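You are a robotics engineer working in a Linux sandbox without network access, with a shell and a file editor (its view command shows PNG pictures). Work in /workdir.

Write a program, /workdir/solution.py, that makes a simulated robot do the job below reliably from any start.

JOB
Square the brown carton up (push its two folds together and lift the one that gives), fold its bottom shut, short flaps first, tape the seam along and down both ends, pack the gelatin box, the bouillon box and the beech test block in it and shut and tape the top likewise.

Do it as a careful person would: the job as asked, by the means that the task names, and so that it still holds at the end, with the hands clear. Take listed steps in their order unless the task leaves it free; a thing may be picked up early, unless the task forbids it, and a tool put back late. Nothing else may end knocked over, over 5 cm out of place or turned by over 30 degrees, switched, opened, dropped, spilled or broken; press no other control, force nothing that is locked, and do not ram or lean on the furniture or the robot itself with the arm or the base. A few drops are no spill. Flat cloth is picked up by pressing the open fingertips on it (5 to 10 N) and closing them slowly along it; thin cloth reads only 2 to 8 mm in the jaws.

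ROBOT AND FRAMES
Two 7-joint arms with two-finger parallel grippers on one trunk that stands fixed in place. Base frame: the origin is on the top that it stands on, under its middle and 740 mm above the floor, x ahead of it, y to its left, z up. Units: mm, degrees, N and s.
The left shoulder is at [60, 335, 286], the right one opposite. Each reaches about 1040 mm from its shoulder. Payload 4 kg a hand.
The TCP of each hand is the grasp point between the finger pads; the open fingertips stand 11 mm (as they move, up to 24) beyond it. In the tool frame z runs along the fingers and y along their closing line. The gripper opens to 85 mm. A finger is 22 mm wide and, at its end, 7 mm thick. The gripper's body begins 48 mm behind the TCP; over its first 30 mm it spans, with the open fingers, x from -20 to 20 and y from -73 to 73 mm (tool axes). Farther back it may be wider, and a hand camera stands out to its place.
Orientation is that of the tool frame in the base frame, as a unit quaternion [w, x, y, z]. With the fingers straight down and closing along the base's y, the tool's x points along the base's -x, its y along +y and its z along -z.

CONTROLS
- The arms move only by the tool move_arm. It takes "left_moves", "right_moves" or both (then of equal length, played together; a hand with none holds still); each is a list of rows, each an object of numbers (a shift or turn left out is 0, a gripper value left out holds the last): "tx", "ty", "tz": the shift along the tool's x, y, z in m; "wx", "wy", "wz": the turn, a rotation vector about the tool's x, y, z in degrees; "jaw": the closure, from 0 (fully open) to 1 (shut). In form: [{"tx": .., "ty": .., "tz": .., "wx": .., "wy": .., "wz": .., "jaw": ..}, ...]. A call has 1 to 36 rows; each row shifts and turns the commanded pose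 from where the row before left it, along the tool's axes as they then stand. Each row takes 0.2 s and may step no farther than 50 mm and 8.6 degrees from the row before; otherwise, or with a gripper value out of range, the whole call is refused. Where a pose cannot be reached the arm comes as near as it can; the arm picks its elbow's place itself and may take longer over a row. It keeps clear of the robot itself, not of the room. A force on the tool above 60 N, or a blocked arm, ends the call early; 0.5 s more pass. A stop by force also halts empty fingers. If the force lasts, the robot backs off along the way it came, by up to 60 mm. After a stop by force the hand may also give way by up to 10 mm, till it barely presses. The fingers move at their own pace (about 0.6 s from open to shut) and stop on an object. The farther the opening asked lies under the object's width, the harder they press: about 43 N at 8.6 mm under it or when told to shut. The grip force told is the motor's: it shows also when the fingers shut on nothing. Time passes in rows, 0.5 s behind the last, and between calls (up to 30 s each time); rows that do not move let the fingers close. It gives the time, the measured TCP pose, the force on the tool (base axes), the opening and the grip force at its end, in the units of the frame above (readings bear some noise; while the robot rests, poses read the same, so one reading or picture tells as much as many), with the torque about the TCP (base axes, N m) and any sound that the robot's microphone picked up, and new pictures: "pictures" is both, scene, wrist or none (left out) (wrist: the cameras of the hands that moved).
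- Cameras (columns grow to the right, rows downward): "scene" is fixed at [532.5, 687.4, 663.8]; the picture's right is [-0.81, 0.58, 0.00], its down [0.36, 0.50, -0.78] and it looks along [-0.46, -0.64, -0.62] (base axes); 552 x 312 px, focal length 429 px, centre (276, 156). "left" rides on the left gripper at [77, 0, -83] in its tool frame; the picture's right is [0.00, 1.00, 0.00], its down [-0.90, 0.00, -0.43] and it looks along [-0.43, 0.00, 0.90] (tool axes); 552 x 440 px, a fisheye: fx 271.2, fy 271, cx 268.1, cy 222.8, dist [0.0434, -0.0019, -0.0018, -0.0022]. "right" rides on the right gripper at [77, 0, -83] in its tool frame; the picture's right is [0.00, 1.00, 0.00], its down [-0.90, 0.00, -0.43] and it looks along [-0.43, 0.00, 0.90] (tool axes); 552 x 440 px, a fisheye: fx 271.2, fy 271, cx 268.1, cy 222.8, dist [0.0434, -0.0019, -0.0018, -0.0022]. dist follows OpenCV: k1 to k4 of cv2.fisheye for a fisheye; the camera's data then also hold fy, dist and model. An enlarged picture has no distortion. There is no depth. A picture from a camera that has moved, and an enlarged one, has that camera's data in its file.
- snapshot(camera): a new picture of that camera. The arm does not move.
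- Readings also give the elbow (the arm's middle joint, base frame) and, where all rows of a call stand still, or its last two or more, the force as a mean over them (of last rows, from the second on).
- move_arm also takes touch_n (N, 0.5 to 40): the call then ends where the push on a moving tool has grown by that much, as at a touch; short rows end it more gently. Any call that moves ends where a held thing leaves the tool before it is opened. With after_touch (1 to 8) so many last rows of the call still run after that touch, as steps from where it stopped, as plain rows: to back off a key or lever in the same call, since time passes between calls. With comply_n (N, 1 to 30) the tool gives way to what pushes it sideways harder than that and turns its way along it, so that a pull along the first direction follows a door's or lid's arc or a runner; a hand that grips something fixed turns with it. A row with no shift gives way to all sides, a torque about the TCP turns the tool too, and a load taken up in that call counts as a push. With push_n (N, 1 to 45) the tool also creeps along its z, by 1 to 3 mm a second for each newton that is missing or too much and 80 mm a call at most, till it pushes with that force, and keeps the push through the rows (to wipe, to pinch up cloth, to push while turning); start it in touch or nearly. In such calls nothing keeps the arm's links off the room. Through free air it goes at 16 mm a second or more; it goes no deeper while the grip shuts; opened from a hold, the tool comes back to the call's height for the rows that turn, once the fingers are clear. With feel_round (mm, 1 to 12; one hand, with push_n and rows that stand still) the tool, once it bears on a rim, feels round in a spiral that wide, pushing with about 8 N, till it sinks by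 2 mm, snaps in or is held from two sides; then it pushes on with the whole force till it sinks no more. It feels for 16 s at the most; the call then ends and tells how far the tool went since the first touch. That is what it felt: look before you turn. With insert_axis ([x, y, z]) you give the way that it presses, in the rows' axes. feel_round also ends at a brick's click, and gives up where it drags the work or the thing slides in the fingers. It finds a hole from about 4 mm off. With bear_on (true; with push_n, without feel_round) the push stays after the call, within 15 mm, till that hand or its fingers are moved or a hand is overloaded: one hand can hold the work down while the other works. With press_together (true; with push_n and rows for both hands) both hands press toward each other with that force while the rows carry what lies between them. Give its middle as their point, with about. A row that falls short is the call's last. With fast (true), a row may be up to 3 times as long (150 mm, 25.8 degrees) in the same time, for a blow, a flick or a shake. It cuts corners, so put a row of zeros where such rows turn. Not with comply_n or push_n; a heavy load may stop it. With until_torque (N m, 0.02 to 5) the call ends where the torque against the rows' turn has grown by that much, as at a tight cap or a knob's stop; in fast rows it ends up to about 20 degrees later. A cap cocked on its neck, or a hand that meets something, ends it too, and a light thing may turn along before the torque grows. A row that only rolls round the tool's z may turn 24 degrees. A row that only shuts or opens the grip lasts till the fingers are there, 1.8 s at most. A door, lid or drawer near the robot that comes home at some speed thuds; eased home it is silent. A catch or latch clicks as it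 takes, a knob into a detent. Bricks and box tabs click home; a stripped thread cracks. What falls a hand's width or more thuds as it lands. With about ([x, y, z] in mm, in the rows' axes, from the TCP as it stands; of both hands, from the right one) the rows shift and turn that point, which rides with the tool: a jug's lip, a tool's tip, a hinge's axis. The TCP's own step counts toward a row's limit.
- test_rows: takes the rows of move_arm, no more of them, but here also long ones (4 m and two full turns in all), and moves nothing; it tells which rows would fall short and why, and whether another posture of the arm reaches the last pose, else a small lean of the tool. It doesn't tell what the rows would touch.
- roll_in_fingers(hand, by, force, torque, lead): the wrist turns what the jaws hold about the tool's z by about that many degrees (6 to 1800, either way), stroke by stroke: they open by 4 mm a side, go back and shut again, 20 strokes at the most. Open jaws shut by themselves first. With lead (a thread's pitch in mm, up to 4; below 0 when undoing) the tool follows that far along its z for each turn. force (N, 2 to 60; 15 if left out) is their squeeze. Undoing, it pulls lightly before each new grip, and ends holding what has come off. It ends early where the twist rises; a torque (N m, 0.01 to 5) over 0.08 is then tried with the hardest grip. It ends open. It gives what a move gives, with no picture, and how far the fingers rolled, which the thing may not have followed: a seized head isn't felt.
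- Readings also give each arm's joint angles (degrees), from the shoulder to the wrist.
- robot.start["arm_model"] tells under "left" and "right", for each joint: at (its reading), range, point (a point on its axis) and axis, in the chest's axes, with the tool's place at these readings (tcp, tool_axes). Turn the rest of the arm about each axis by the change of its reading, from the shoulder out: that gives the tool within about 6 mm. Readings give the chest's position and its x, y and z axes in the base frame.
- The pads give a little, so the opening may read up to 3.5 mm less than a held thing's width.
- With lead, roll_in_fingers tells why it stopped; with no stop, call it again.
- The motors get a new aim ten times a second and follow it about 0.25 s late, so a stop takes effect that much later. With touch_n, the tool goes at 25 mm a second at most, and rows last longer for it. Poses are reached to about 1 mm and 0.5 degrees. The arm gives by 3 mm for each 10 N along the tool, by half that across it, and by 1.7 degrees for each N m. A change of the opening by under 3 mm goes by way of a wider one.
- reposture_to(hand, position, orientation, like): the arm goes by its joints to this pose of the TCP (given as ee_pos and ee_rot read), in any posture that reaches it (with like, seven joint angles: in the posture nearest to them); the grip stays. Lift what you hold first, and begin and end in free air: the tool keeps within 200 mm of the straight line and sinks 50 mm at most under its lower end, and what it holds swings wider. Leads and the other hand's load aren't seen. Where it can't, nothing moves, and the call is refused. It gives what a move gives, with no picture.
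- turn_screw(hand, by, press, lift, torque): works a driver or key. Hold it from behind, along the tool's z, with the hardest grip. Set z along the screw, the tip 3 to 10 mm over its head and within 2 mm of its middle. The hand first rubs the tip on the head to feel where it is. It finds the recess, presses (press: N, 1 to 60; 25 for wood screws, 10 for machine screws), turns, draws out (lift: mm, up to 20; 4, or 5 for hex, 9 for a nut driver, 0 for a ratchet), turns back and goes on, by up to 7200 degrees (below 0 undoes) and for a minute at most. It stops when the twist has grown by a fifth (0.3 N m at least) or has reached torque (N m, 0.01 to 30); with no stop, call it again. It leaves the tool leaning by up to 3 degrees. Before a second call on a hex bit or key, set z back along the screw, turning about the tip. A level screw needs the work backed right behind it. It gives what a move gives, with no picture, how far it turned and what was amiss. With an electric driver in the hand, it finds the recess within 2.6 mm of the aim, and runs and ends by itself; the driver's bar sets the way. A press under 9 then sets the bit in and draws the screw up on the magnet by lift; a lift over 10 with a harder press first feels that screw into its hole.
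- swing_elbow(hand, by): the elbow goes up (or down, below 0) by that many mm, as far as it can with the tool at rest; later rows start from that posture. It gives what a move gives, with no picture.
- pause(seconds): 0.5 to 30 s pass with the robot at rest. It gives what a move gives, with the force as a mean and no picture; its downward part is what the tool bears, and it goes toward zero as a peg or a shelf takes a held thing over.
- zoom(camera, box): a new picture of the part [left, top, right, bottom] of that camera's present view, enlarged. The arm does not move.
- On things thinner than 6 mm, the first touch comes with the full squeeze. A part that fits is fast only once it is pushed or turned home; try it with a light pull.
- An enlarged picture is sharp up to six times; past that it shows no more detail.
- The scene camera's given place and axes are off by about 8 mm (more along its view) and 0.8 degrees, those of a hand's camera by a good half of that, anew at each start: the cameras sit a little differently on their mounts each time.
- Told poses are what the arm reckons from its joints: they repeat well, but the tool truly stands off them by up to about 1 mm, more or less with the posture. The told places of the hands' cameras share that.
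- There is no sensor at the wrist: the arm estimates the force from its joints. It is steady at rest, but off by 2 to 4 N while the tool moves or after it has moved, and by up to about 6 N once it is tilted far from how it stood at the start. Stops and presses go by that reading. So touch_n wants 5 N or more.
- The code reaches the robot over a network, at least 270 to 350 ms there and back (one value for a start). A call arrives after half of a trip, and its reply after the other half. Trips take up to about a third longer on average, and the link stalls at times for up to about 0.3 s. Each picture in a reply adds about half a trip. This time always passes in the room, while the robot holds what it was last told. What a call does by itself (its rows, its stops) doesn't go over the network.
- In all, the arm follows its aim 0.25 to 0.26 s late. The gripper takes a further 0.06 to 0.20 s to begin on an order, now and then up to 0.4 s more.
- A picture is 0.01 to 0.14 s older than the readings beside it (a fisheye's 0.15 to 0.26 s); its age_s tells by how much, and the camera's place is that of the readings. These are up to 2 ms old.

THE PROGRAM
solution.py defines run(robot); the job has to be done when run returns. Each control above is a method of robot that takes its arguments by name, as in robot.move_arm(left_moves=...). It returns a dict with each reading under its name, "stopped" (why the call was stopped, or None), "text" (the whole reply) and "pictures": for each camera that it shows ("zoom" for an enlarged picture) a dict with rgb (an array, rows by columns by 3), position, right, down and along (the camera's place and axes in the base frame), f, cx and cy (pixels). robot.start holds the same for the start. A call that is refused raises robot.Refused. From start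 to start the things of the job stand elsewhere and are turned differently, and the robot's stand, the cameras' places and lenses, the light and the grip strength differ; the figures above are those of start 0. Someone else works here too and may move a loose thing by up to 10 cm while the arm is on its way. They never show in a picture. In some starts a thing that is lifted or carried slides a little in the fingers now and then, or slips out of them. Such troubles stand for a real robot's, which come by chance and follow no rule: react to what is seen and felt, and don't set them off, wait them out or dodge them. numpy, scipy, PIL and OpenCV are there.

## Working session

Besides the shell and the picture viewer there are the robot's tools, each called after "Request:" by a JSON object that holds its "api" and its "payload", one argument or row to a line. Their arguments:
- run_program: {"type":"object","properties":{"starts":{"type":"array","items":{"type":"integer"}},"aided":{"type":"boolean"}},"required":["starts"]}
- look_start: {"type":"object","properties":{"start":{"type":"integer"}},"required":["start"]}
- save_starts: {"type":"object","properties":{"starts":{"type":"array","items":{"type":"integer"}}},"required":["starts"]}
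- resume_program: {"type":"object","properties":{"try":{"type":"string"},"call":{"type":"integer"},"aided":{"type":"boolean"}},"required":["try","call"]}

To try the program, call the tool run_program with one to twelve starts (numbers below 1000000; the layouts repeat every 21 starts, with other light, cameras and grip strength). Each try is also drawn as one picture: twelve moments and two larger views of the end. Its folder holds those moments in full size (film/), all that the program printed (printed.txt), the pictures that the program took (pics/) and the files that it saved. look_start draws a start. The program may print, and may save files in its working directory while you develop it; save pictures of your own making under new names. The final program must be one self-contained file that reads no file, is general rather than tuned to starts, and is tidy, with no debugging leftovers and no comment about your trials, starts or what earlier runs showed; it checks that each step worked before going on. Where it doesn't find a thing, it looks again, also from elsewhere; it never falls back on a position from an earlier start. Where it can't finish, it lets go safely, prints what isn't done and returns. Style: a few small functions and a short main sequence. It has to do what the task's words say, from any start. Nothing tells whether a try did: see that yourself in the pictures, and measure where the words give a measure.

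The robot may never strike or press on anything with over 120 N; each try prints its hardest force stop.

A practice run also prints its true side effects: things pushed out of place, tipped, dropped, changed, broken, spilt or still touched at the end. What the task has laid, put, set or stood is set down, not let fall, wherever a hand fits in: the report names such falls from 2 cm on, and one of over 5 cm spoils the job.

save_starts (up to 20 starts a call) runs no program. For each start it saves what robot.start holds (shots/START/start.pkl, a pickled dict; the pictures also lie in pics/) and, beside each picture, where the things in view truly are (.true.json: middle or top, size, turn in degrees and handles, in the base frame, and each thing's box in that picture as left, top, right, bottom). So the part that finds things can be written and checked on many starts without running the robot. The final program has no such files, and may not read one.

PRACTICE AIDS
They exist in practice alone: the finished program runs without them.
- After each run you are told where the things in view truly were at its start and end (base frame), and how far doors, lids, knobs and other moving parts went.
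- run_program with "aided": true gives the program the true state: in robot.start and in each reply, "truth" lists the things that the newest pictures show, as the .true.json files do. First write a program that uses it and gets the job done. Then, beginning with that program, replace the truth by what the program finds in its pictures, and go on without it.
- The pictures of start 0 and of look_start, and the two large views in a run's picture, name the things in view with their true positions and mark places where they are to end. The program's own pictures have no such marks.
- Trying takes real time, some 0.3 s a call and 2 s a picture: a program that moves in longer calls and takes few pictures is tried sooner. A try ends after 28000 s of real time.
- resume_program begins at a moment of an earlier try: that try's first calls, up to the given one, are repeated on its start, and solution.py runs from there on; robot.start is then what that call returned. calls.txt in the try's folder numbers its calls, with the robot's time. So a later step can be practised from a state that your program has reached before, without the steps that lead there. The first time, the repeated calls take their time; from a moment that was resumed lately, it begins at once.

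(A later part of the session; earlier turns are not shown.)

```bash
cd /workdir; sed -n 420,701p src/f_job.py; cat src/g_main.py
```

```text
    axis, half, drop, radius, leans, thick = {"short": (X, LENGTH / 2, BOARD, 55, (12, 12), 4),
                                              "long": (Y, WIDTH / 2, 0, 50, (10, 26), 1)}[kind]
    axis = axis * np.sign((carton.pose[:3, :3] @ axis) @ [1, SIDE[scene.gun_hand], 0])
    for h, out, lean in zip((OTHER[scene.gun_hand], scene.gun_hand), (-axis, axis), leans):
        paths[h] = []
        for a in angles:
            along, normal = Z * cos(a) - out * sin(a), out * cos(a) + Z * sin(a)
            R = leaning(out, np.interp(a, [-30, 25, 100, 150], [0, lean, lean, 0]))
            point = half * out + (carton.rim - drop) * Z + radius * along + (0 if inside else thick) * normal
            paths[h].append(carton.pose @ touching(point, R, normal if inside else -normal))
    return paths


def bend_flaps(scene, kind, start, end, back):
    """Bends a pair of flaps from start to end and follows them back. Returns False if they jam on the way."""
    arms, inside = scene.arms, end < start

    def sweep(a, b):
        return on_flaps(scene, kind, np.linspace(a, b, int(abs(b - a) / 8) + 2), inside)

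    arms.set_opening(HANDS, 25 if kind == "short" else 42)
    paths = scene.approach(scene.carton, lambda: {
        h: from_above(shifted(path[0], (0 if inside else 25) * path[0][:3, 0] * [1, 1, 0]), 70) + path
        for h, path in sweep(start, end).items()})
    free = arms.move(paths, step=20, touch_n=18)
    if free:
        arms.move(sweep(end, back))
    arms.move({h: shifted(arms.aim[h], (scene.carton.rim + 130 - arms.aim[h][2, 3]) * Z) for h in HANDS}, step=20)
    return free


def spread_long_flaps(scene):
    if not bend_flaps(scene, "long", scene.carton.form[2] + 20, -80, -30):
        raise Failed("the long flaps do not bend outward")
    scene.carton.form[2] = -40
    scene.look_at_carton()


def fold_flaps(scene):
    """Overbends the short flaps so that they stay level, then creases the long ones over them."""
    carton = scene.carton
    if carton.form[2] > 15:
        spread_long_flaps(scene)
    bend_flaps(scene, "short", min(carton.form[1], 60) - 5, 168, 85)
    carton.form[1] = 90
    if not bend_flaps(scene, "long", carton.form[2] - 12, 91, 30):
        raise Failed("the long flaps jam on the short ones")
    carton.form[2] = 45
    scene.look_at_carton()


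class Taping:
    """Poses and moves of the hand with the tape gun. Places are the roller's, from the middle of the seam."""

    END = LENGTH / 2 + BOARD + Gun.ROLLER_RADIUS
    DOWN, PUSH = -47, 8

    def __init__(self, scene, grip):
        self.arms, self.h, self.carton = scene.arms, scene.gun_hand, scene.carton
        self.grip, self.offset = grip, np.zeros(3)

    def seam(self):
        return self.carton.pose @ pose((self.carton.rim + 2.5) * Z + self.offset)

    def tool(self, x, z, tilt, force=0 * Z):
        """The aim at which the roller presses with that force, as the arm gives."""
        roller = self.seam() @ pose([x, 0, z], axes(Y, Z * sin(tilt) - X * cos(tilt)))
        T, force = roller @ inv(Gun.ROLLER) @ self.grip, self.carton.pose[:3, :3] @ force
        lever = roller[:3, 3] - T[:3, 3]
        return shifted(T, 0.45 * force + 3e-5 * np.cross(np.cross(lever, force), lever))

    def outline(self):
        return [self.tool(*place) for place in (
            (-self.END - 16, 18, -22), (-self.END - 16, self.DOWN, -22), (-self.END, 12, -22), (-5, 12, -22),
            (0, 12, -22), (self.END, 12, 15), (self.END, self.DOWN, 15), (self.END, self.DOWN, -8), (self.END + 40, 20, 0))]

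    def press(self, x, z, tilt, normal):
        """Rolls to a place, and corrects the carton's place by where the roller bears on it."""
        for _ in range(5):
            self.arms.move({self.h: self.tool(x, z, tilt, -self.PUSH * normal)}, step=5, angle=3)
            roller = inv(self.seam()) @ self.arms.at(self.h) @ inv(self.grip) @ Gun.ROLLER
            miss = normal @ (roller[:3, 3] - [x, 0, z])
            self.offset += miss * normal
            if abs(miss) < 1.5 + 2 * abs(normal[0]):
                return
        raise Failed("the roller does not bear on the carton")

    def start(self):
        """Up the first end and along the first half of the seam."""
        arms, h, top = self.arms, self.h, Gun.ROLLER_RADIUS
        arms.feel({h: self.outline()[:2]})
        for z in (self.DOWN, -8):
            self.press(-self.END, z, -22, -X)
        arms.move({h: [self.tool(-113, 6, -22), self.tool(-110, top - 1, -22)]}, step=3)
        for x in (-100, -55, -5):
            self.press(x, top, -22, Z)

    def finish(self):
        """Along the second half of the seam and down the other end, where tipping the gun back cuts the tape."""
        arms, h, top = self.arms, self.h, Gun.ROLLER_RADIUS
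        for x, tilt in ((30, -18), (70, -2), (105, 15)):
            self.press(x, top, tilt, Z)
        corner = [self.tool(self.END - top + 15 * sin(a), 14 * cos(a), 15) for a in (0, 30, 60, 90)]
        arms.move({h: corner + [self.tool(self.END + 2, -8, 15)]}, step=4)
        for z in (-10, self.DOWN):
            self.press(self.END, z, 15, X)
        for tilt in range(8, -17, -6):
            blade = max(0, 13.8 * cos(tilt) - 24 * sin(tilt) - top)
            arms.move({h: self.tool(self.END + blade, self.DOWN, tilt, -self.PUSH * X)}, angle=3)
            if "snap" in arms.reply["text"]:
                break

    def lift_off(self):
        """Away from the carton, and so far that the tape tears if it is not cut."""
        roller = inv(self.seam()) @ self.arms.at(self.h) @ inv(self.grip) @ Gun.ROLLER
        out = (roller[2, 3] < 0) * np.sign(roller[0, 3]) * self.carton.pose[:3, 0]
        self.arms.move({self.h: [shifted(self.arms.aim[self.h], by) for by in (30 * out, 30 * out + 75 * Z, 150 * Z - 20 * out)]}, step=12)


def holding(carton, x, y, height, aside=1):
    """A hand whose fingertips press on the long flaps: square across the seam, or leant aside for the tape gun."""
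    R = leaning(heading(-43 * aside), 24 + 15 * aside)
    return carton.pose @ touching(np.array([x, y, carton.rim + 2.5 + height]), R, -Z)


def hold_shut(scene, holder, postures):
    """Presses the long flaps down, and sees where that has left the carton.

    The fingers come together before the hand leans aside, or they would turn the carton with them.
    """
    arms, carton = scene.arms, scene.carton
    holds = [(62, 0, 100, 0), (62, 0, -2, 0), (62, 0, -5, 0), (62, 0, -5, 0.5), (62, 0, -6)]
    path = scene.approach(carton, lambda: {holder: [holding(carton, *hold) for hold in holds]}, postures)[holder]
    arms.move({holder: path[:2]}, step=6)
    arms.set_opening([holder], 36)
    arms.move({holder: path[2:]}, step=6, angle=5)
    shut = copy(carton)
    shut.form = np.array([carton.form[0], 90, 90])
    found = scene.fit(shut, [scene.picture(holder)], [carton.pose @ lying_at(0, 0, yaw) for yaw in (-10, 0, 10)], rigid=True)
    if not (2 < arms.give(holder)[2] < 10.5 and found and near(found[0], carton.pose, 22, 9)):
        raise Failed("the long flaps do not lie shut under the fingers")
    carton.pose, carton.form = found[0], shut.form


def look_at_end(scene, end):
    """A picture of the seam and of one end of the carton."""
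    arms, carton = scene.arms, scene.carton

    def views():
        for h, across, height in itertools.product(HANDS[::1 if edge[1] > -end * 120 else -1], (0, -70, 70), (270, 330)):
            eye = carried(carton.pose, np.array([[end * 240, across, carton.rim + height]]))[0]
            for up in (end * X, -Y, Y):
                yield h, view(eye, edge, carton.pose[:3, :3] @ up)

    edge = carried(carton.pose, np.array([[end * LENGTH / 2, 0, carton.rim]]))[0]
    arms.rest(*HANDS)
    return scene.picture_from(*first(((h, T) for h, T in views() if arms.can(h, [T], 35)), "a view of the carton's end"))


def is_taped(carton, picture, end):
    """Whether one half of the seam and the wall below it look unlike the bare card beside them."""
    looks = cv2.blur(np.dstack([picture.tint, 0.5 * np.log(picture.grey + 4.0)]), (3, 3))
    on_top = [(end * x, carton.rim + 3) for x in range(0, 101, 5)]
    on_wall = [(end * (LENGTH / 2 + BOARD), carton.rim - down) for down in range(14, 31, 2)]
    for places in (on_top, on_wall):
        lines = carried(carton.pose, np.array([[[x, y, z] for x, z in places] for y in (-10, 10, -40, 40)]))
        seen = picture.sample(looks, lines)
        if np.median(norm(seen[:2] - seen[2:], axis=2)) < 0.06:
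            return False
    return True


def gun_grips(scene, options):
    """Those grips, each a lean and a place on the handle, with which the gun can be taken where it lies."""
    arms, gun = scene.arms, scene.gun
    for lean, x in options:
        grip = pose([x, 0, 31], leaning(X, -lean))
        hand = carried(gun.pose @ grip, hand_balls(Gun.HANDLE + 12))
        clear = all(box_gap(hand, *thing.box()) > -3 for thing in arms.standing() if thing is not gun)
        if clear and arms.can(scene.gun_hand, from_above(gun.pose @ grip)):
            yield grip


def pick_up_gun(scene, grip, work):
    """Takes the gun, if possible in a posture that the arm can keep on its way to the work's path and along it."""
    arms, h, down = scene.arms, scene.gun_hand, from_above(scene.gun.pose @ grip)
    onward = arms.over_bench(h, down[0], work[0]) + work
    if not arms.can(h, down + onward, 0):
        onward = []
    pick_up(scene, scene.gun, h, grip, Gun.HANDLE, lambda T: from_above(T) + onward)


def hand_over(arms, giver, taker, grip):
    arms.set_opening([taker], 0)
    if not arms.grips(taker):
        raise Failed("the other hand missed the tape gun")
    arms.held[taker] = arms.held.pop(giver)[0], grip
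    arms.set_opening([giver], 60)


def turn_gun_over(scene):
    """The other hand takes the hanging gun by the end of its handle and turns it round for a new grip."""
    arms, h, helper = scene.arms, scene.gun_hand, OTHER[scene.gun_hand]
    hanging, grip = pose([180, 160 * SIDE[h], 300], axes(heading(45 * SIDE[h]), -Z)), arms.held[h][1]
    tail = [pose([-40, 0, 29], axes(X, -Z) @ turn(Z, angle)) for angle in (0, 90, 180)]
    turning, away = [hanging @ T for T in tail], hanging @ grip @ pose(-110 * Z)
    arms.set_opening([helper], 60)
    arms.reach({h: [hanging @ grip, away]})
    arms.reach({helper: from_above(turning[0], 70) + turning})
    arms.feel({helper: turning[0]})
    hand_over(arms, h, helper, tail[0])
    arms.move({h: away})
    arms.move({helper: turning})
    arms.feel({h: hanging @ grip})
    hand_over(arms, helper, h, grip)
    scene.gun.form = -scene.gun.form
    arms.shift([helper], 70 * Z)
    arms.rest(helper)


def put_gun_back(scene):
    """Lays the gun where it was found, with its side plate down. Where one grip does not do, it takes two."""
    arms, gun, h = scene.arms, scene.gun, scene.gun_hand
    for goals in [gun.home, shifted(gun.home, 110 * SIDE[h] * Y)], [gun.home]:
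        arms.rest(*HANDS)
        goal = gun.home
        if h not in arms.held:
            grips = list(gun_grips(scene, itertools.product((25, 0, 45, -15, 60), (28, 0))))
            goal, grip = first(((T, grip) for T in goals for grip in grips if arms.can(h, from_above(T @ grip))), "the tape gun")
            pick_up_gun(scene, grip, from_above(goal @ grip))
        if gun.form[0] < 0:
            turn_gun_over(scene)
        put_down(scene, h, goal)
        if goal is gun.home:
            return


def fetch_gun(scene):
    def grips():
        options = (45, 28), (45, 8), (52, -10), (58, -24), (68, -24), (25, 28)
        return (grip for grip in gun_grips(scene, options) if scene.arms.can(scene.gun_hand, Taping(scene, grip).outline()))

    scene.arms.rest(*HANDS)
    if scene.gun.form[0] < 0 or next(grips(), None) is None:
        put_gun_back(scene)
    taping = Taping(scene, first(grips(), "the tape gun"))
    pick_up_gun(scene, taping.grip, taping.outline())
    return taping


def draw_tape(scene):
    """One hand holds the long flaps shut while the other draws the tape over them and down both ends."""
    arms, carton, h, holder = scene.arms, scene.carton, scene.gun_hand, OTHER[scene.gun_hand]
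    taping, ahead, beside = fetch_gun(scene), (62, 0, -6), (15, -55, -5)
    postures = arms.best_postures({h: taping.outline(), holder: [holding(carton, *hold) for hold in 4 * [ahead] + 5 * [beside]]})
    hold_shut(scene, holder, postures)
    arms.reach({h: taping.outline()}, postures)
    try:
        taping.grip = scene.grip_on_gun(h)
        taping.start()
        arms.shift([holder], 40 * Z, step=6)
        arms.move({holder: [holding(carton, 50, -58, 35), holding(carton, 15, -55, 12)]}, step=15, opening=17)
        arms.move({holder: holding(carton, *beside)}, step=4)
        taping.grip = scene.grip_on_gun(h)
        taping.finish()
        carton.taped_as = carton.stance
    finally:
        taping.lift_off()
    arms.move({holder: holding(carton, 15, -60, 60)}, step=10)


def tape_seam(scene):
    carton, gun = scene.carton, scene.gun
    if carton.taped_as != carton.stance:
        draw_tape(scene)
    if scene.arms.held or gun.form[0] < 0 or not near(gun.pose, gun.home, 30, 15):
        put_gun_back(scene)
    pictures = {end: look_at_end(scene, end) for end in (-1, 1)}
    scene.find(carton, list(pictures.values()))
    if not all(is_taped(carton, picture, end) for end, picture in pictures.items()):
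        carton.taped_as = None
        raise Failed("the tape does not lie along the seam and down both ends")
# ---------------------------------------------------------------- the job

def steps(scene):
    yield "find the things", Scene.survey
    for item in scene.items:
        yield f"move the {item.name} out of the way", partial(set_aside, item=item)
    yield "bring the carton within reach", drag_into_place
    yield "push the carton open", push_open
    yield "square it up", square_up
    yield "stand it bottom up", stand_on_its_top
    yield "turn it for taping", slide_to_site
    yield "fold the bottom shut", fold_flaps
    yield "tape the bottom", tape_seam
    yield "turn the carton over", turn_upright
    yield "open the top wide", spread_long_flaps
    for item in scene.items:
        yield f"pack the {item.name}", partial(pack, item=item)
    yield "fold the top shut", fold_flaps
    yield "tape the top", tape_seam


def let_go(scene):
    """Draws empty hands back, returns what a hand holds to where it took it, and rests the arms."""
    arms = scene.arms
    for h in HANDS:
        if h not in arms.held:
            if arms.reply[h + "_finger_force"] > 2.5:
                arms.set_opening([h], min(85, arms.opening(h) + 12))
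            with suppress(Failed):
                upright = arms.aim[h][2, 2] < -0.9
                arms.draw_back(h, max(70, upright * (250 - arms.aim[h][2, 3])))
    arms.rest(*HANDS)
    for h, (thing, _) in list(arms.held.items()):
        put_down(scene, h, thing.pose)
    arms.rest(*HANDS)


def recover(scene):
    """Lets go, looks where everything is, and puts right what has strayed."""
    let_go(scene)
    if scene.site is None:
        return
    arms, carton = scene.arms, scene.carton
    pictures = [picture for h in HANDS for picture in scene.look_round(h)]
    scene.find(carton, pictures)
    for item in scene.loose_items():
        if carton.stance == "upright" and not scene.recognise(item, pictures):
            arms.rest(*HANDS)
            centre = carton.pose[:3, 3]
            scene.is_packed(item, scene.picture_from(scene.gun_hand, view(centre + 400 * Z, centre, SIDE[scene.gun_hand] * Y)))
    scene.find_all(pictures)
    for item in scene.loose_items():
        set_aside(scene, item)
    bring_back_to_site(scene)


def attempt(scene, step, tries=7):
    """Does a step, and begins it anew after a mishap."""
    for k in range(tries):
        try:
            if k:
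                recover(scene)
            return step(scene)
        except (Failed, scene.robot.Refused) as mishap:
            if k == tries - 1:
                raise
            print(f"Trying again: {mishap}.")


def run(robot):
    scene = Scene(robot)
    to_do = list(steps(scene))
    try:
        while to_do:
            attempt(scene, to_do[0][1])
            del to_do[0]
    except (Failed, robot.Refused) as mishap:
        print(f"Gave up: {mishap}. Not done: {'; '.join(name for name, _ in to_do)}.")
    with suppress(Failed, robot.Refused):
        let_go(scene)
```

```bash
cd /workdir; cat src/d_things.py src/e_scene.py
```

```text
# ---------------------------------------------------------------- things

CORNERS = np.array(list(itertools.product((-1, 1), repeat=3)))
LENGTH, WIDTH, DEPTH, FLAP, BOARD = 220, 150, 101, 76, 4     # the carton's inner size, flaps and thickness


def slab(centre, size):
    return np.add(centre, CORNERS * size / 2)


class Thing:
    """Something made of convex solids. Its origin is on the bench, its x axis along its length.

    Each kind has solids(form), and in give the steps in which a picture may change its form.
    """

    def __init__(self, name, colours, form):
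        self.name, self.colours, self.form = name, colours, np.array(form, float)
        self.pose, self.fell = None, False

    def other_stances(self):
        """The other forms that it may be found in after a fall."""
        return []

    def bounds(self):
        points = self.solids(self.form).reshape(-1, 3)
        return (points.max(0) + points.min(0)) / 2, (points.max(0) - points.min(0)) / 2

    def box(self):
        centre, half = self.bounds()
        return self.pose @ pose(centre), half

    def balls(self):
        """A row of balls along each solid."""
        return np.array([[*centre, norm(s[0] - s[3]) / 2] for s in self.solids(self.form)
                         for centre in np.linspace(s[:4].mean(0), s[4:].mean(0), 7)[1::2]])


class Item(Thing):
    """A box to pack. Its form is its size as it lies, and the fingers close on its y sides."""

    give = np.zeros(3)

    def __init__(self, name, colour, size, slot):
        super().__init__(name, [colour], size)
        self.slot = slot

    def solids(self, form):
        return slab(form[2] / 2 * Z, form)[None]

    def other_stances(self):
        sizes = list(itertools.permutations(self.form))[1:] if self.fell else []
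        return [size for size in sizes if (size[0] > size[1]) == (self.form[0] > self.form[1])]

    def packed(self):
        """Its pose in the carton: near the middle, clear of the short flaps' sweep."""
        side, y, yaw = self.slot
        return pose([side * (self.form[1] / 2 + 8) + 4, y, 7], turn(Z, yaw))


class Gun(Thing):
    """The tape gun on its side, from the middle of its handle. Its form is 1 with the side plate down, else -1."""

    ROLLER = pose([228.3, -34.1, 29], turn(Z, 53))           # x toward the blade, z along the axle
    ROLLER_RADIUS, CORE_RADIUS, HANDLE = 12.5, 37, 22
    give = np.zeros(1)

    def __init__(self):
        super().__init__("tape gun", ["red", "amber"], [1])
        roll = [carried(lying_at(127, 26, yaw), slab(29 * Z, [103, 34, 48])) for yaw in range(0, 180, 36)]
        nose = carried(lying_at(209, -20, -35), slab(29 * Z, [70, 8, 48]))
        self.shape = np.array([slab([2, 0, 29], [130, self.HANDLE, 26]), *roll, nose])
        self.core = pose([126, 26, 53])                      # the upper face of the roll's red core
        self.home = None

    def solids(self, form):
        return self.shape * [1, form[0], 1]

    def other_stances(self):
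        return [-self.form] if self.fell else []


class Carton(Thing):
    """Its form is the angle between its walls and the angles of its upper short and long flaps."""

    def __init__(self):
        super().__init__("carton", ["brown", "amber"], [2, 0, 0])
        self.stance, self.taped_as = "lying", None

    @property
    def give(self):
        return [4, 0, 0 if self.stance == "lying" else 8]

    @property
    def rim(self):
        """The height of the upper long flaps' folds."""
        return DEPTH + (2.5 if self.stance == "upright" else FLAP)

    def low_fold(self):
        """The middle of the fold that stays on the bench while the lying carton is opened."""
        return self.pose[:3, 3] - (LENGTH + WIDTH * cos(self.form[0])) / 2 * self.pose[:3, 0]

    def open_to(self, angle):
        self.pose = self.pose @ pose(WIDTH / 2 * (cos(angle) - cos(self.form[0])) * X)
        self.form = np.array([angle, 0.0, 0.0])

    def solids(self, form):
        side, end = WIDTH / 2 * heading(max(form[0], 2)), LENGTH / 2 * X
        corners, rim, panels = [end - side, end + side, side - end, -end - side], self.rim * Z, []
        for a, b, flap in zip(corners, corners[1:] + corners[:1], [*form[1:]] * 2):
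            out = unit([b[1] - a[1], a[0] - b[0], 0])
            panels += [[a, b - a, rim, BOARD * out],
                       [a + rim, b - a, FLAP * (Z * cos(flap) - out * sin(flap)), BOARD * out]]
        if self.stance == "upright":
            panels.append([corners[3], 2 * end, 2 * side, BOARD * Z])
        solids = np.c_[np.ones(8), CORNERS > 0] @ np.array(panels)
        if self.stance == "lying":
            return solids[..., [0, 2, 1]] + [0, -FLAP - DEPTH / 2, side[1] + BOARD]
        return solids


# ---------------------------------------------------------------- finding things

CELL = 8
GRID = np.dstack([*np.mgrid[-960:960:CELL, -960:960:CELL], np.zeros((1920 // CELL,) * 2)])
UNSEEN = [(X, 610, 2000), (-X, 90, 2000), (Y, 700, 2000), (-Y, 700, 2000), (X, 380, 280)]   # side, distance, height
SURVEY = [([200, 180, 560], [60, 150, 0], -X),               # eye, target and up of the left hand's views
          ([220, 60, 450], [100, 380, 0], -Y),
          ([330, 370, 450], [120, 90, 0], X - Y),
          ([420, 200, 440], [130, 130, 0], X + Y)]


def colour_cast(picture):
    """By how much the bench's tint in this picture differs from its own."""
    tints = picture.sample(picture.tint, GRID)[(norm(GRID - 100 * X, axis=2) < 280) & (picture.sample(picture.clear, GRID) == 1)]
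    bluer_half = tints[np.argsort(tints @ [1, -1])[:len(tints) // 2]]
    return np.median(bluer_half, 0) - TINTS["bench"]


def without_specks(mask, least_width):
    disc = cv2.getStructuringElement(cv2.MORPH_ELLIPSE, (least_width // CELL | 1,) * 2)
    return cv2.morphologyEx(np.uint8(mask), cv2.MORPH_OPEN, disc)


def largest_patch(mask):
    _, labels, stats, _ = cv2.connectedComponentsWithStats(without_specks(mask, 100))
    return labels == 1 + np.argmax(np.r_[stats[1:, cv2.CC_STAT_AREA], 0])


def leaning_board(T, left, right, front):
    return spanning(T @ pose(front * Y, turn(X, -22)), [left, 0, 0], [right, 250, 305])


class Scene:
    """Knows where the bench and the things are, and looks for them with the hands' cameras."""

    def __init__(self, robot):
        self.robot, self.arms = robot, Arms(robot)
        self.carton, self.gun = Carton(), Gun()
        self.items = [Item("gelatin box", "purple", [85, 54, 30], (-1, -23, 90)),
                      Item("bouillon box", "green", [75, 46, 32], (1, -25, 90)),
                      Item("beech test block", "brown", [40, 60, 35], (0, 47, -90))]
        self.arms.things = [self.carton, self.gun, *self.items]
        self.arms.furniture = [(pose(out * (reach + 1000)), np.array([1000, 1000, height])) for out, reach, height in UNSEEN]
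        self.calibration = {}
        self.bench = self.open_bench = self.flat_place = self.site = self.gun_hand = None

    def loose_items(self):
        return [item for item in self.items if item in self.arms.things]

    def picture(self, h, masked=True):
        shot = self.robot.snapshot(camera=h)["pictures"][h]
        robot_balls = np.vstack([TRUNK, *map(self.arms.balls, HANDS)]) if masked else TRUNK[:0]
        return Picture(shot, robot_balls).correct(*self.calibration[h])

    def picture_from(self, h, T):
        self.arms.reach({h: [T]})
        return self.picture(h)

    def look_round(self, h):
        self.arms.rest(OTHER[h])
        return [self.picture_from(h, view(*np.array(row) * [1, SIDE[h], 1])) for row in SURVEY]

    def survey(self):
        """Calibrates both cameras, maps the bench, finds the things and picks the place to work at."""
        arms, pictures = self.arms, []
        arms.move({h: shifted(arms.aim[h], (400 - arms.aim[h][2, 3]) * Z) for h in HANDS})
        for h in sorted(HANDS, key=lambda h: SIDE[h] * arms.aim[h][1, 3]):
            self.calibration[h] = np.eye(4), 0
            own = self.look_round(h)
            self.calibration[h] = mount_error(own), colour_cast(own[0])
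            pictures += [p.correct(*self.calibration[h]) for p in own]
        self.take_stock(pictures)

    def take_stock(self, pictures):
        self.map_bench(pictures)
        self.find_all(pictures)
        self.gun.home = self.gun.pose
        self.gun_hand = "left" if self.gun.pose[1, 3] > 0 else "right"
        self.site, x = (lying_at(230, -88, 0), 215) if self.gun_hand == "left" else (lying_at(234, 85, -90), 230)
        self.flat_place = lying_at(x, 0, np.copysign(90, self.carton.pose[1, 0]))

    def map_bench(self, pictures):
        """Finds the bench and the instruction board on it. Behind and beside the bench the arms keep out."""
        def share(masks):
            seen = np.sum([p.sample(mask & p.clear, GRID) for p, mask in zip(pictures, masks)], 0)
            return seen / np.maximum(looks, 1)

        looks = np.sum([p.sample(p.clear, GRID) for p in pictures], 0)
        blue, brown = share(p.tint @ [-1, 1] > 0.1 for p in pictures), share(p.votes(["brown"]) > 0 for p in pictures)
        top = without_specks(cv2.morphologyEx(np.uint8(blue > 0.5), cv2.MORPH_CLOSE, np.ones((3, 3))), 110) > 0
        centre, size, angle = cv2.minAreaRect(GRID[top][:, :2].astype(np.float32))
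        T, (long, short) = lying_at(*centre, angle + 90 * (size[0] < size[1])), np.sort(size)[::-1] / 2
        self.bench = self.arms.bench = T, np.array([long, short, 0])
        card = largest_patch(within(GRID, self.bench) & (brown > 0.7))
        board = GRID[largest_patch(within(GRID, self.bench, -20) & (blue < 0.35) & (looks > 0.9) & ~card)]
        T = T @ lying_at(0, 0, 180 * (carried(inv(T), GRID[card])[:, 1].mean() > 0))     # y toward the wall
        far = np.sign(T[:3, 0] @ T[:3, 3])
        self.arms.furniture = [spanning(T, [-2000, short, 0], [2000, 2000, 2000]),
                               spanning(T, [far * long, -2000, 0], [far * 2000, 2000, 2000]),
                               spanning(T, [-far * (long + 150), -2000, 0], [-far * 2000, 0, 45]),
                               leaning_board(T, -far * (long + 255), -far * 2000, 50)]
        self.open_bench = within(GRID, self.bench)
        if len(board):
            def front(frame):
                points = carried(inv(frame), board)
                return points[points[:, 1] < points[:, 1].min() + 50]

            T = max((T @ lying_at(0, 0, yaw) for yaw in range(-30, 31, 2)), key=lambda frame: len(front(frame)))
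            (left, y, _), (right, _, _) = front(T).min(0) - CELL, front(T).max(0) + CELL
            self.arms.furniture.append(leaning_board(T, left, right, y))
            self.open_bench &= ~within(GRID, spanning(T, [left - 20, y - 20, 0], [right + 20, 2000, 0]))

    def votes(self, thing, picture):
        """The picture's votes for the thing, without those of the pixels that other things account for."""
        votes = np.where(picture.floor(self.bench), -1, picture.votes(thing.colours))
        for other in self.arms.standing():
            if other.name != thing.name:
                solids = carried(other.pose, other.solids(other.form) * [1.04, 1.04, 1])
                votes.flat[picture.cover(PIXELS, solids)] = 0
        return votes

    def fit(self, thing, pictures, guesses, rigid=False):
        """Fits the thing's outline to its colours in the pictures. Returns its pose and form, or None."""
        votes = [self.votes(thing, p) for p in pictures]

        def covered(x, grown=1):
            solids = carried(lying_at(*x[:3]), thing.solids(x[3:]) * [grown, grown, 1])
            return np.concatenate([p.cover(v, solids) for p, v in zip(pictures, votes)])

        def score(x):
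            return covered(x).sum() - 5 * np.abs(x[3:] - thing.form).sum()

        def best(form):
            starts = sorted((np.r_[T[:2, 3], bearing(T[:3, 0]), form] for T in guesses), key=score)
            return climb(score, max((climb(score, x, steps, 0) for x in starts[-3:]), key=score), steps, 4)

        steps = [8, 8, 4, *np.multiply(thing.give, not rigid)]
        x = best(thing.form)
        for other in map(best, thing.other_stances()):
            x = other if score(other) > 1.1 * score(x) else x
        inner, outer = covered(x), covered(x, 1.4)
        filled = (inner > 0).sum() / max(100, (inner != 0).sum())
        spilt = ((outer > 0.8).sum() - (inner > 0.8).sum()) / max(100, (outer != 0).sum() - (inner != 0).sum())
        self.quality = filled, spilt
        on_bench = within(carried(lying_at(*x[:3]), thing.bounds()[0][None]), self.bench, 20).all()
        return (lying_at(*x[:3]), x[3:]) if on_bench and filled > 0.5 and spilt < 0.5 else None

    def likely_poses(self, thing, pictures):
        """Poses round the spot of the bench that looks most like the thing."""
        centre, half = thing.bounds()
        votes = np.array([p.sample(self.votes(thing, p), GRID + centre[2] * Z) for p in pictures])
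        share = np.maximum(votes, 0).sum(0) / (np.abs(votes).sum(0) + 0.1) * self.open_bench
        spread = np.sqrt(half[0] * half[1]) / CELL
        blob = cv2.GaussianBlur(share, (0, 0), 0.6 * spread) - 1.3 * cv2.GaussianBlur(share, (0, 0), 1.6 * spread)
        x, y, _ = GRID.reshape(-1, 3)[blob.argmax()]
        return [lying_at(x, y, yaw) @ pose(-centre) for yaw in range(0, 360, 20)]

    def recognise(self, thing, pictures):
        """Looks for the thing in these pictures, first where it was. Returns whether it is there."""
        found = thing.pose is not None and self.fit(thing, pictures, [thing.pose])
        if not found:
            found = self.fit(thing, pictures, self.likely_poses(thing, pictures))
            if found and thing is self.carton and found[1][0] < 15:
                found = self.slots_first(found[0], pictures), found[1]
        if found:
            thing.pose, thing.form = found
        return bool(found)

    @staticmethod
    def slots_first(T, pictures):
        """Turns the flat carton's pose so that x points from the slots in its upper layer to the fold that gives."""
        lines = np.array([[[x, y, 12] for y in np.r_[-115:-60:5, 65:120:5]] for x in np.arange(-12, 13) - (LENGTH - WIDTH) / 2])

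        def darkness(T):
            greys = [np.median(p.sample(p.grey, carried(T, lines)), axis=1) for p in pictures
                     if p.sample(p.clear, carried(T, lines)).mean() > 0.9]
            return np.mean([np.median(grey) - grey.min() for grey in greys] or 0)

        return max((T, T @ lying_at(0, 0, 180)), key=darkness)

    def find(self, thing, pictures):
        """Finds the thing in these pictures, or else by looking round."""
        if self.recognise(thing, pictures):
            return
        if not any(self.recognise(thing, self.look_round(h)) for h in HANDS if h not in self.arms.held):
            raise Failed(f"the {thing.name} is nowhere to be seen")

    def find_all(self, pictures):
        for thing in self.arms.things:
            self.find(thing, pictures)

    def is_packed(self, item, picture):
        """Whether a picture into the carton shows the item. If so it no longer counts as a thing on the bench."""
        floor = picture.cover(PIXELS, carried(self.carton.pose, slab(30 * Z, [LENGTH - 30, WIDTH - 30, 0])[None]))
        own, grey = picture.votes(item.colours).flat[floor] > 0, picture.grey.flat[floor]
        if "brown" in item.colours:
            own &= grey > 1.3 * np.median(grey[own])            # wood is lighter than card in its own shade
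        if own.mean() > 0.02:
            self.arms.things.remove(item)
        return item not in self.arms.things

    def core_in_hand(self, h):
        """Where the red core of the gun's roll shows, in the frame of the hand that holds the gun."""
        picture, core = self.picture(h, masked=False), inv(self.arms.held[h][1]) @ self.gun.core
        votes, rim = picture.votes(["red"]), Gun.CORE_RADIUS * heading(np.arange(0, 360, 15)[None, :, None])
        sight = axes((inv(core) @ CAMERA)[:3, 3], Y)

        def slipped(x):
            return core @ pose(sight @ x[:3], turn(Y, x[3]))

        def covered(x):
            return picture.cover(votes, carried(self.arms.at(h) @ slipped(x), rim))

        x = climb(lambda x: covered(x).sum(), np.zeros(4), [4, 4, 8, 2], 4)
        return slipped(x) if covered(x).mean() > 0.7 else core

    def grip_on_gun(self, h):
        """Looks how the gun sits in the hand, as it may slide and tip between the fingers."""
        grip = self.gun.core @ inv(self.core_in_hand(h))
        self.arms.held[h] = self.gun, grip
        return grip

    def look_at_carton(self):
        """Finds the carton from both sides, or with the one hand that is free."""
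        centre, pictures = self.site[:3, 3], []
        for h in sorted(set(HANDS) - set(self.arms.held), key=lambda h: SIDE[h] * self.arms.aim[h][1, 3]):
            out = np.array([110, 240 * SIDE[h], 0])
            pictures.append(self.picture_from(h, view(centre + out + 500 * Z, centre + 80 * Z, out)))
        self.find(self.carton, pictures)
        return pictures

    def approach(self, thing, plan, like=None):
        """Takes the hands to the starts of the paths that plan() gives, and makes sure that the thing is still there."""
        paths, place, form = plan(), thing.pose, thing.form
        self.arms.reach(paths, like)
        seen = self.recognise(thing, [self.picture(h) for h in paths]) and near(place, thing.pose, 15, 10)
        if thing is self.carton:
            thing.pose, thing.form = place, form                # from so near it is seen less well than before
            if not seen:
                self.look_at_carton()
                if seen := near(place, thing.pose, 15, 10):
                    self.arms.rest(*set(HANDS) - set(paths))
                    self.arms.reach(plan(), like)
        if not seen or (thing.fell and not np.allclose(thing.form, form, atol=6)):
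            raise Failed(f"the {thing.name} is not where it was")
        return plan()
```

```bash
cd /workdir; cat src/b_motion.py
```

```text
# ---------------------------------------------------------------- arms

FOOT = {h: np.array([[60, 330 * SIDE[h], z, 50.0] for z in range(25, 250, 50)]) for h in HANDS}
MAST = [[(80 - z) / 8 - back, 0, z, 24 if z < 850 else 160]
        for z in range(110, 1100, 40) for back in (0, 45) if z > 7 * back]
TRUNK = np.vstack([[0, 0, 15, 55], [40, 0, 72, 34], [0, 0, 72, 34], [-50, 0, 72, 38], MAST, *FOOT.values()])
GUARD = np.array([[-60, 0, -110, 54.0]])         # the robot keeps this ball at a hand's back off the other arm's foot
FINGERTIPS = np.array([[x, y, 23.7] for x in (11, -11) for y in (5, -5)])


def hand_balls(opening):
    """Balls that cover a hand, in its tool frame."""
    y, s = opening / 2 + 6, opening / 85
    half = np.array([[0, y, 12 - 13 * s, 11], [0, y + 8, -18 - 13 * s, 17],
                     [0, 42 + 12 * s, -62 - 5 * s, 20], [57, 26, -152, 24]])
    body = [[0, 0, -72, 25], [0, 0, -120, 42], [-40, 0, -100, 22], [80, 0, -100, 20],
            [0, 0, -170, 40], [0, 0, -215, 40], [0, 0, -260, 48]]
    return np.vstack([half, half * [1, -1, 1, 1], body])


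def touching(point, R, direction):
    """The tool pose at which the fingertips, coming along direction, just touch point."""
    corners = FINGERTIPS @ R.T
    reach = corners @ direction
    return pose(point - corners[reach > reach.max() - 0.01].mean(0), R)


class Chain:
    """Kinematics of one arm, for many postures at once."""

    def __init__(self, model, chest):
        self.zero = np.array(model["at"])
        self.low, self.high = np.array(model["range"], float).T
        self.low[3] += 10                                       # the robot refuses a straight elbow
        self.points, self.axes = np.array(model["point"]) + chest, unit(model["axis"])
        tool_axes = np.array(model["tool_axes"])
        self.tool = pose(model["tcp"] + chest, axes(tool_axes[2], tool_axes[0]))
        self.cross = np.array([np.cross(np.eye(3), axis) for axis in self.axes])

    def forward(self, q):
        """Tool poses, joint points and joint axes."""
        angle = (q - self.zero).T[..., None, None]
        cross, points = self.cross[:, None], self.points[:, None, :, None]
        M = np.tile(np.eye(4), (7, len(q), 1, 1))
        M[..., :3, :3] += sin(angle) * cross + (1 - cos(angle)) * (cross @ cross)
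        M[..., :3, 3:] = points - M[..., :3, :3] @ points
        M = np.array(list(itertools.accumulate(M, np.matmul)))
        points = (M[..., :3, :3] @ points + M[..., :3, 3:])[..., 0]
        directions = (M[..., :3, :3] @ self.axes[:, None, :, None])[..., 0]
        return M[-1] @ self.tool, points.swapaxes(0, 1), directions.swapaxes(0, 1)

    def solve(self, T, q, rounds):
        """The postures that q settle into for the pose T, and which of them reach it."""
        for _ in range(rounds):
            F, points, directions = self.forward(q)
            twist = np.radians(turn_of(T[:3, :3] @ F[:, :3, :3].swapaxes(1, 2)))
            error = np.hstack([T[:3, 3] - F[:, :3, 3], 200 * twist])
            size = norm(error, axis=1)
            if size.max() < 0.3:
                break
            J = np.concatenate([np.cross(directions, F[:, None, :3, 3] - points), 200 * directions], 2)
            error *= 120 / np.maximum(size, 120)[:, None]
            change = J @ np.linalg.solve(J.swapaxes(1, 2) @ J + 100 * np.eye(6), error[..., None])
            q = np.clip(q + np.degrees(change[..., 0]), self.low, self.high)
        return q, size < 1

    def follow(self, path, q):
        """The runs of postures (run, step, joint) that follow the whole path from near q."""
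        runs = np.zeros((len(q), 0, 7))
        for i, T in enumerate(path):
            q, good = self.solve(T, q, 6 if i else 40)
            q, runs = q[good], np.concatenate([runs, q[:, None]], 1)[good]
            if not len(q):
                break
        return runs

    def balls(self, q, hand):
        """Balls that cover the upper arm (7), the forearm (5) and the hand."""
        T, points, _ = self.forward(q)
        centres = np.concatenate([np.linspace(points[:, 1], points[:, 3], 7, axis=1),
                                  np.linspace(points[:, 3], points[:, 5], 6, axis=1)[:, 1:]], 1)
        radii = np.tile([62, 55, 50, 48, 48, 55, 62, 55, 45, 42, 42, 52], (len(q), 1))
        return np.concatenate([np.dstack([centres, radii]), carried(T, hand)], 1)


def merit(ease, room):
    return ease + 10 * np.sqrt(np.clip(room, 0, 80)) + 10 * np.minimum(room, 0)


def route(start, goal, free, low, high, chance):
    """A chain of postures with free straight ways between them, by two random trees. It is empty if they never meet."""
    def grow(tree, target):
        branch = min(tree, key=lambda b: norm(b[-1] - target))
        for q in np.linspace(branch[-1], target, int(np.abs(target - branch[-1]).max() / 20) + 2)[1:]:
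            if not free(branch[-1], q):
                break
            branch = branch + [q]
            tree.append(branch)
        return branch

    trees = [[start]], [[goal]]
    for k in range(1500):
        target = start + (goal - start) * chance.rand() + chance.randn(7) * (10 + k / 5)
        one = grow(trees[k % 2], np.clip(target, low, high))
        two = grow(trees[1 - k % 2], one[-1])
        if np.allclose(one[-1], two[-1]):
            return two + one[::-1] if k % 2 else one + two[::-1]
    return []


def way_out(chain, q, shifts, free):
    """Postures that take the hand through these shifts from where q has it, as far as that is free."""
    T = chain.forward(q[None])[0][0]
    yield q
    for shift in shifts:
        (further,), (reached,) = chain.solve(shifted(T, shift), q[None], 10)
        if not reached or not free(q, further):
            return
        yield (q := further)


def shortened(way, free):
    if len(way) < 3:
        return way
    farthest = next(i for i in range(len(way) - 1, 0, -1) if i == 1 or free(way[0], way[i]))
    return [way[0], *shortened(way[farthest:], free)]


def eased(way, cost, free, chance):
    """The way cut into short stretches, whose ends are then moved one by one to where they cost less."""
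    way = [way[0], *(q for a, b in zip(way, way[1:]) for q in np.linspace(a, b, int(np.abs(a - b).max() / 30) + 2)[1:])]
    for i in 30 * list(range(1, len(way) - 1)):
        before, now, after = way[i - 1:i + 2]
        trials = now + chance.randn(60, 7) * np.linspace(0, 8, 60)[:, None]
        order = np.argsort(cost(np.vstack([np.linspace(before, trials, 4), np.linspace(trials, after, 4)])))
        way[i] = next((q for q in trials[order[:min(order.argmin(), 4)]] if free(before, q) and free(q, after)), now)
    return way


class Arms:
    """Moves the two arms and keeps them clear of the robot, the room and the things."""

    def __init__(self, robot):
        self.robot, self.reply = robot, robot.start
        chest = np.array(robot.start["chest position"])
        self.chain = {h: Chain(robot.start["arm_model"][h], chest) for h in HANDS}
        self.aim = {h: self.at(h) for h in HANDS}
        self.held, self.furniture, self.things, self.bench = {}, [], [], None
        self.dead_ends = {h: [] for h in HANDS}                 # poses at which the robot went no further
        self.chance = np.random.RandomState(0)

    def at(self, h):
        w, *xyz = self.reply[h + "_ee_rot"]
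        return pose(self.reply[h + "_ee_pos"], Rotation.from_quat([*xyz, w]).as_matrix())

    def joints(self, h):
        return np.array(self.reply[h + "_joint angles"])

    def opening(self, h):
        return self.reply[h + "_grip_width"]

    def give(self, h):
        """How far the hand is pushed off its aim."""
        return self.at(h)[:3, 3] - self.aim[h][:3, 3]

    def move(self, paths, step=40, angle=8, opening=None, **options):
        """Takes the hands along their paths together. Returns False if a touch ended the move."""
        hands = list(paths)
        rest = subdivided([[self.aim[h], *np.reshape(paths[h], (-1, 4, 4))] for h in hands], step, angle)
        while len(rest[0]) > 1:
            rest = subdivided([[self.aim[h]] + path[1:] for h, path in zip(hands, rest)], 45, 8.3)
            rows = {h + "_moves": [self.row(A, B, opening) for A, B in zip(path, path[1:37])]
                    for h, path in zip(hands, rest)}
            self.reply = self.robot.move_arm(**rows, **options)
            why = self.reply["stopped"] or ("out of reach" if "out of reach" in self.reply["text"] else "")
            row = re.search(r"in row (\d+)", why)
            done = int(row[1]) - 1 if row else min(36, len(rest[0]) - 1) - bool(why)
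            rest = [path[done:] for path in rest]
            for h, path in zip(hands, rest):
                self.aim[h] = self.at(h) if why else path[0]
                if "as was asked" in why:
                    way, got = (T[:3, 3] - path[0][:3, 3] for T in (path[1], self.at(h)))
                    self.aim[h] = between(path[0], path[1], got @ way / (way @ way + 1e-9))
                self.check_hold(h)
            if "as was asked" in why:
                return False
            if why and "left the tool" not in why:
                self.dead_ends[hands[0]] += [self.aim[hands[0]]] * (len(hands) == 1)
                raise Failed(f"a move ended early ({why})")
        return True

    @staticmethod
    def row(A, B, opening):
        D = inv(A) @ B
        row = dict(zip(("tx", "ty", "tz", "wx", "wy", "wz"), np.r_[D[:3, 3] / 1000, turn_of(D[:3, :3])].tolist()))
        return row if opening is None else {**row, "jaw": float(1 - opening / 85)}

    def feel(self, paths, **options):
        """Moves slowly where the way should be free, and gives up at a touch."""
        if not self.move(paths, step=15, touch_n=14, **options):
            raise Failed("a hand met something on its way")

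    def shift(self, hands, by, **options):
        return self.move({h: shifted(self.aim[h], by) for h in hands}, **options)

    def set_opening(self, hands, opening):
        if any(abs(self.opening(h) - opening) > 2 for h in hands):
            self.shift(hands, 0 * Z, opening=opening)

    def close_gently(self, h, width):
        """Closes on a thing in short steps, so that the fingers neither strike nor crush it."""
        for opening in width + 3.6 - 3.2 * np.arange(4):
            self.move({h: [self.aim[h]] * 4}, opening=opening)

    def grips(self, h):
        return self.opening(h) > 12 and self.reply[h + "_finger_force"] > 2.5

    def check_hold(self, h):
        if h in self.held and not self.grips(h):
            thing, grip = self.held.pop(h)
            T = self.at(h) @ inv(grip)
            thing.pose, thing.fell = lying_at(*T[:2, 3], bearing(T[:3, 0])), True
            raise Failed(f"the {thing.name} left the fingers")

    def body(self, h, opening=None):
        """Balls that cover a hand and what it holds."""
        balls = hand_balls(self.opening(h) if opening is None else opening)
        if h in self.held:
            thing, grip = self.held[h]
            balls = np.vstack([balls, carried(inv(grip), thing.balls())])
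        return balls

    def balls(self, h):
        return self.chain[h].balls(self.joints(h)[None], self.body(h))[0]

    def standing(self):
        """The things that are known to stand on the bench."""
        lifted = [thing for thing, _ in self.held.values()]
        return [thing for thing in self.things if thing not in lifted and thing.pose is not None]

    def room(self, balls):
        return min(ball_gap(balls, TRUNK), *(box_gap(balls, *box) for box in self.furniture))

    def clearance(self, h, q, at_work=False, in_step=False):
        """For each posture, the room to what stands still, from the links to the furniture, and to the other arm.

        A hand at work may touch things, and an arm that moves in step with this one is judged elsewhere.
        """
        balls = self.chain[h].balls(q, self.body(h))
        shy = balls[:, :12] if at_work else balls
        still = [(shy[..., 2] - shy[..., 3]).min(1), ball_gap(balls[:, 3:], TRUNK),
                 ball_gap(balls[:, 11:], balls[:, :4]), ball_gap(balls[:, 12:24], balls[:, 4:9]),
                 *(box_gap(balls[:, 1:], *box) for box in self.furniture),
                 *(box_gap(shy[:, 1:], *thing.box()) for thing in self.standing())]
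        kinds = [np.min(still, 0), np.min([box_gap(balls[:, 5:12], *box) for box in self.furniture], 0)]
        return np.column_stack(kinds if in_step else kinds + [ball_gap(balls[:, 3:], self.balls(OTHER[h]))])

    def swing(self, h, A, B):
        """Poses that lead from A to B round the front of the shoulder."""
        def turned(T, angle):
            return pose(shoulder, turn(Z, angle)) @ shifted(T, -shoulder)

        shoulder = self.chain[h].points[1]
        angle = bearing(B[:3, 3] - shoulder) - bearing(A[:3, 3] - shoulder)
        return [turned(between(A, turned(B, -angle), share), angle * share) for share in np.linspace(0, 1, 9)]

    def over_bench(self, h, A, B):
        """Poses that lead a load from A to B. The way from behind the arm's foot goes between that and the mast."""
        behind = [SIDE[h] * bearing(T[:3, 3] - self.chain[h].points[1]) > 105 for T in (A, B)]
        gate = [pose([x, 165 * SIDE[h], 240], leaning(X, 0)) for x in (-130, 130)]
        return self.swing(h, A, B) if behind[0] == behind[1] else subdivided([[A, *gate[::1 if behind[0] else -1], B]], 60, 15)[0]

    def lead_in(self, h, T):
        """The present posture and, if the arm can swing from it to T, the postures on that way."""
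        now, way = self.joints(h), self.over_bench if h in self.held else self.swing
        return [now, *self.chain[h].follow(way(h, self.aim[h], T), now[None]).reshape(-1, 7)]

    def ways(self, h, path, in_step, count):
        """The better ways of following the path, each as its ease, its room, its first posture and its balls."""
        chain, now, chance = self.chain[h], self.lead_in(h, path[0])[-1], np.random.RandomState(0)
        seeds = np.vstack([now, now + chance.randn(15, 7) * 25, chance.uniform(chain.low, chain.high, (count, 7)) * 0.8])
        runs = chain.follow(path, seeds)
        if not len(runs):
            return []
        play, bend = np.minimum(runs - chain.low, chain.high - runs).min(1), np.abs(runs[..., [1, 5]]).min((1, 2))
        ease = (8 * np.sqrt(np.minimum(play, 30)).sum(1) + np.minimum(bend, 20)
                - (0.6 if h in self.held else 0.12) * np.abs(runs[:, 0] - now).max(1))
        some = runs[:, np.linspace(0, len(path) - 1, min(len(path), 13)).astype(int)]
        room = self.clearance(h, some.reshape(-1, 7), True, in_step).reshape(len(runs), -1).min(1)
        return [(ease[i], room[i], runs[i, 0], chain.balls(some[i], self.body(h))) for i in np.argsort(-merit(ease, room))[:25]]

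    def postures(self, paths, least_room=-10, count=300):
        """The best postures from which one arm, or both in step, can follow these paths, or None."""
        choices, fine = [], subdivided(list(paths.values()), 40, 10)
        for ways in itertools.product(*(self.ways(h, path, len(paths) == 2, count) for h, path in zip(paths, fine))):
            ease, rooms, starts, balls = zip(*ways)
            room = min([*rooms, *(ball_gap(arm[:, :12], other).min() for arm, other in itertools.permutations(balls, 2))])
            if room > least_room:
                choices.append((merit(sum(ease), room), dict(zip(paths, starts))))
        return max(choices, key=lambda choice: choice[0])[1] if choices else None

    def can(self, h, path, least_room=8):
        stretch = norm(np.array(path)[:, :3] @ [0, 0, -310, 1] - self.chain[h].points[1], axis=1)
        hand, guard = (carried(np.array(path), balls).reshape(-1, 4) for balls in (self.body(h), GUARD))
        return (250 < stretch.min() and stretch.max() < 725 and ball_gap(guard, FOOT[OTHER[h]]) > 0
                and not any(near(T, end, 30, 15) for end in self.dead_ends[h] for T in subdivided([path], 30, 15)[0])
                and self.room(hand) > least_room and self.postures({h: path}, least_room, 60) is not None)

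    def best_postures(self, paths):
        goals = self.postures(paths)
        if goals is None:
            raise OutOfReach(f"out of reach for the {' and the '.join(paths)} arm")
        return goals

    def reach(self, paths, like=None):
        """Takes the hands through free air to the starts of their paths, in the best postures or like those given."""
        like = like or self.best_postures(paths)
        goals = {h: self.chain[h].solve(path[0], like[h][None], 40)[0][0] for h, path in paths.items()}
        order = sorted(paths, key=lambda h: -ball_gap(self.chain[h].balls(goals[h][None], self.body(h))[0], self.balls(OTHER[h])))
        if len(order) == 2 and self.clearance(order[0], goals[order[0]][None], True).min() < 0:
            self.withdraw(order[1])
        for h in order:
            self.travel(h, paths[h][0], goals[h])

    def travel(self, h, T, goal):
        """Goes to the pose T in the posture goal, and plans anew where the robot takes another posture on the way."""
        for _ in range(4):
            way = self.free_way(h, T, goal)
            if all(self.glide(h, a, b, T if np.allclose(b, goal) else None) for a, b in zip(way, way[1:])):
                return
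        if not near(self.aim[h], T, 1, 1):
            raise Failed(f"the {h} arm finds no way")

    def hazard(self, h, q):
        """How much is at stake on ways (step, way, joint) if the held thing falls: from high up, tilted or off the bench."""
        (thing, grip), (bench, half) = self.held[h], self.bench
        T = self.chain[h].forward(q.reshape(-1, 7))[0].reshape(*q.shape[:2], 4, 4) @ inv(grip) @ pose(thing.bounds()[0])
        overhang = (np.abs(inv(bench) @ T)[..., :2, 3] - half[:2]).max(-1)
        harm = 0.6 + T[..., 2, 3] / 800 - T[..., 2, 2] / 2 + np.clip(1 + overhang / 120, 0, 1.2)
        steps = norm(np.diff(T[..., :3, 3], axis=0), axis=-1) + 2 * norm(np.diff(q, axis=0), axis=-1)
        return ((harm[1:] + harm[:-1]) * steps).sum(0)

    def free_way(self, h, T, goal, shyness=1.0):
        """Postures from the present one to the goal, with free straight ways between them, if need be narrow ones."""
        chain, ends = self.chain[h], np.array([self.joints(h), goal])
        end_room = np.minimum(self.clearance(h, ends) - 2, 25)
        low, high = np.minimum(chain.low + 3, ends.min(0)), np.maximum(chain.high - 3, ends.max(0))

        def free(a, b, margin=25):
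            q = np.linspace(a, b, int(np.abs(a - b).max() / 3) + 2)
            from_ends = (end_room + shyness / 2 * np.abs(q[:, None] - ends).max(2, keepdims=True)).min(1)
            wanted = np.minimum(from_ends, shyness * np.array([margin, 55, 55]))
            return np.allclose(q, q.clip(low, high)) and (self.clearance(h, q) > wanted).all()

        def length(way):
            q = np.vstack([np.linspace(a, b, 8) for a, b in zip(way, way[1:])])
            return norm(np.diff(chain.forward(q)[0][:, :3, 3], axis=0), axis=1).sum()

        way = shortened([*self.lead_in(h, T), goal], free)
        if not all(free(a, b, 6 if h in self.held else 25) for a, b in zip(way, way[1:])):
            out, back = (list(way_out(chain, q, np.outer(np.arange(40, 340 - z, 40), Z), free))
                         for q, z in zip(ends, chain.forward(ends)[0][:, 2, 3]))
            routes = (route(out[-1], back[-1], free, low, high, self.chance) for _ in range(8 if h in self.held else 3))
            routes = [shortened(out + way + back[::-1], free) for way in itertools.takewhile(len, routes)]
            if not routes and shyness > 0.3:
                return self.free_way(h, T, goal, shyness / 2)
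            if not routes:
                raise Failed(f"the {h} arm finds no free way")
            way = min(routes, key=length)
        return eased(way, partial(self.hazard, h), free, self.chance) if h in self.held else way

    def glide(self, h, a, b, T=None):
        """Goes from one posture to another in hops, or in rows where the robot refuses them. Returns False if it strays."""
        poses = self.chain[h].forward(np.linspace(a, b, 9))[0]
        p, end = poses[:, :3, 3], poses[-1] if T is None else T
        direct = p[:, 2].min() > p[[0, -1], 2].min() - 30 and norm(p - np.linspace(p[0], p[-1], 9), axis=1).max() < 150
        if not (direct and self.hop(h, end, b)):
            if np.abs(a - b).max() > 10:
                return self.glide(h, a, (a + b) / 2) and self.glide(h, (a + b) / 2, b, T)
            self.feel({h: end})
        return np.abs(self.joints(h) - b).max() < 25

    def draw_back(self, h, distance):
        """Draws a hand back along its fingers, as far as the arm has room."""
        def free(a, b):
            before, after = self.clearance(h, np.array([a, b]), True)
            return (after > np.minimum(before - 1, 20)).all()

        shifts = np.outer(np.arange(10, distance + 1, 10), -self.aim[h][:3, 2])
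        steps = len(list(way_out(self.chain[h], self.joints(h), shifts, free))) - 1
        self.shift([h], steps * shifts[0], step=10)

    def withdraw(self, h):
        T = pose([350, 420 * SIDE[h], 380], leaning(heading(45 * SIDE[h]), 0))
        if not near(T, self.aim[h], 5, 5):
            self.reach({h: [T]})

    def rest(self, *hands):
        """Takes those of the hands that are empty out of the way and opens them."""
        hands = [h for h in hands if h not in self.held]
        for h in hands:
            self.withdraw(h)
        self.set_opening(hands, 85)

    def hop(self, h, T, q):
        """Goes to a pose and a posture by the joints, and back if it meets something. Returns False if the robot refuses."""
        before = self.aim[h], self.joints(h)
        try:
            why = self.reposture(h, T, q)
        except self.robot.Refused:
            return False
        if why:
            self.reposture(h, *before)
            raise Failed(f"a move ended early ({why})")
        return True

    def reposture(self, h, T, q):
        *xyz, w = Rotation.from_matrix(T[:3, :3]).as_quat().tolist()
        self.reply = self.robot.reposture_to(hand=h, position=T[:3, 3].tolist(), orientation=[w, *xyz], like=q.tolist())
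        self.aim[h] = self.at(h) if self.reply["stopped"] else T
        self.check_hold(h)
        return self.reply["stopped"]
```

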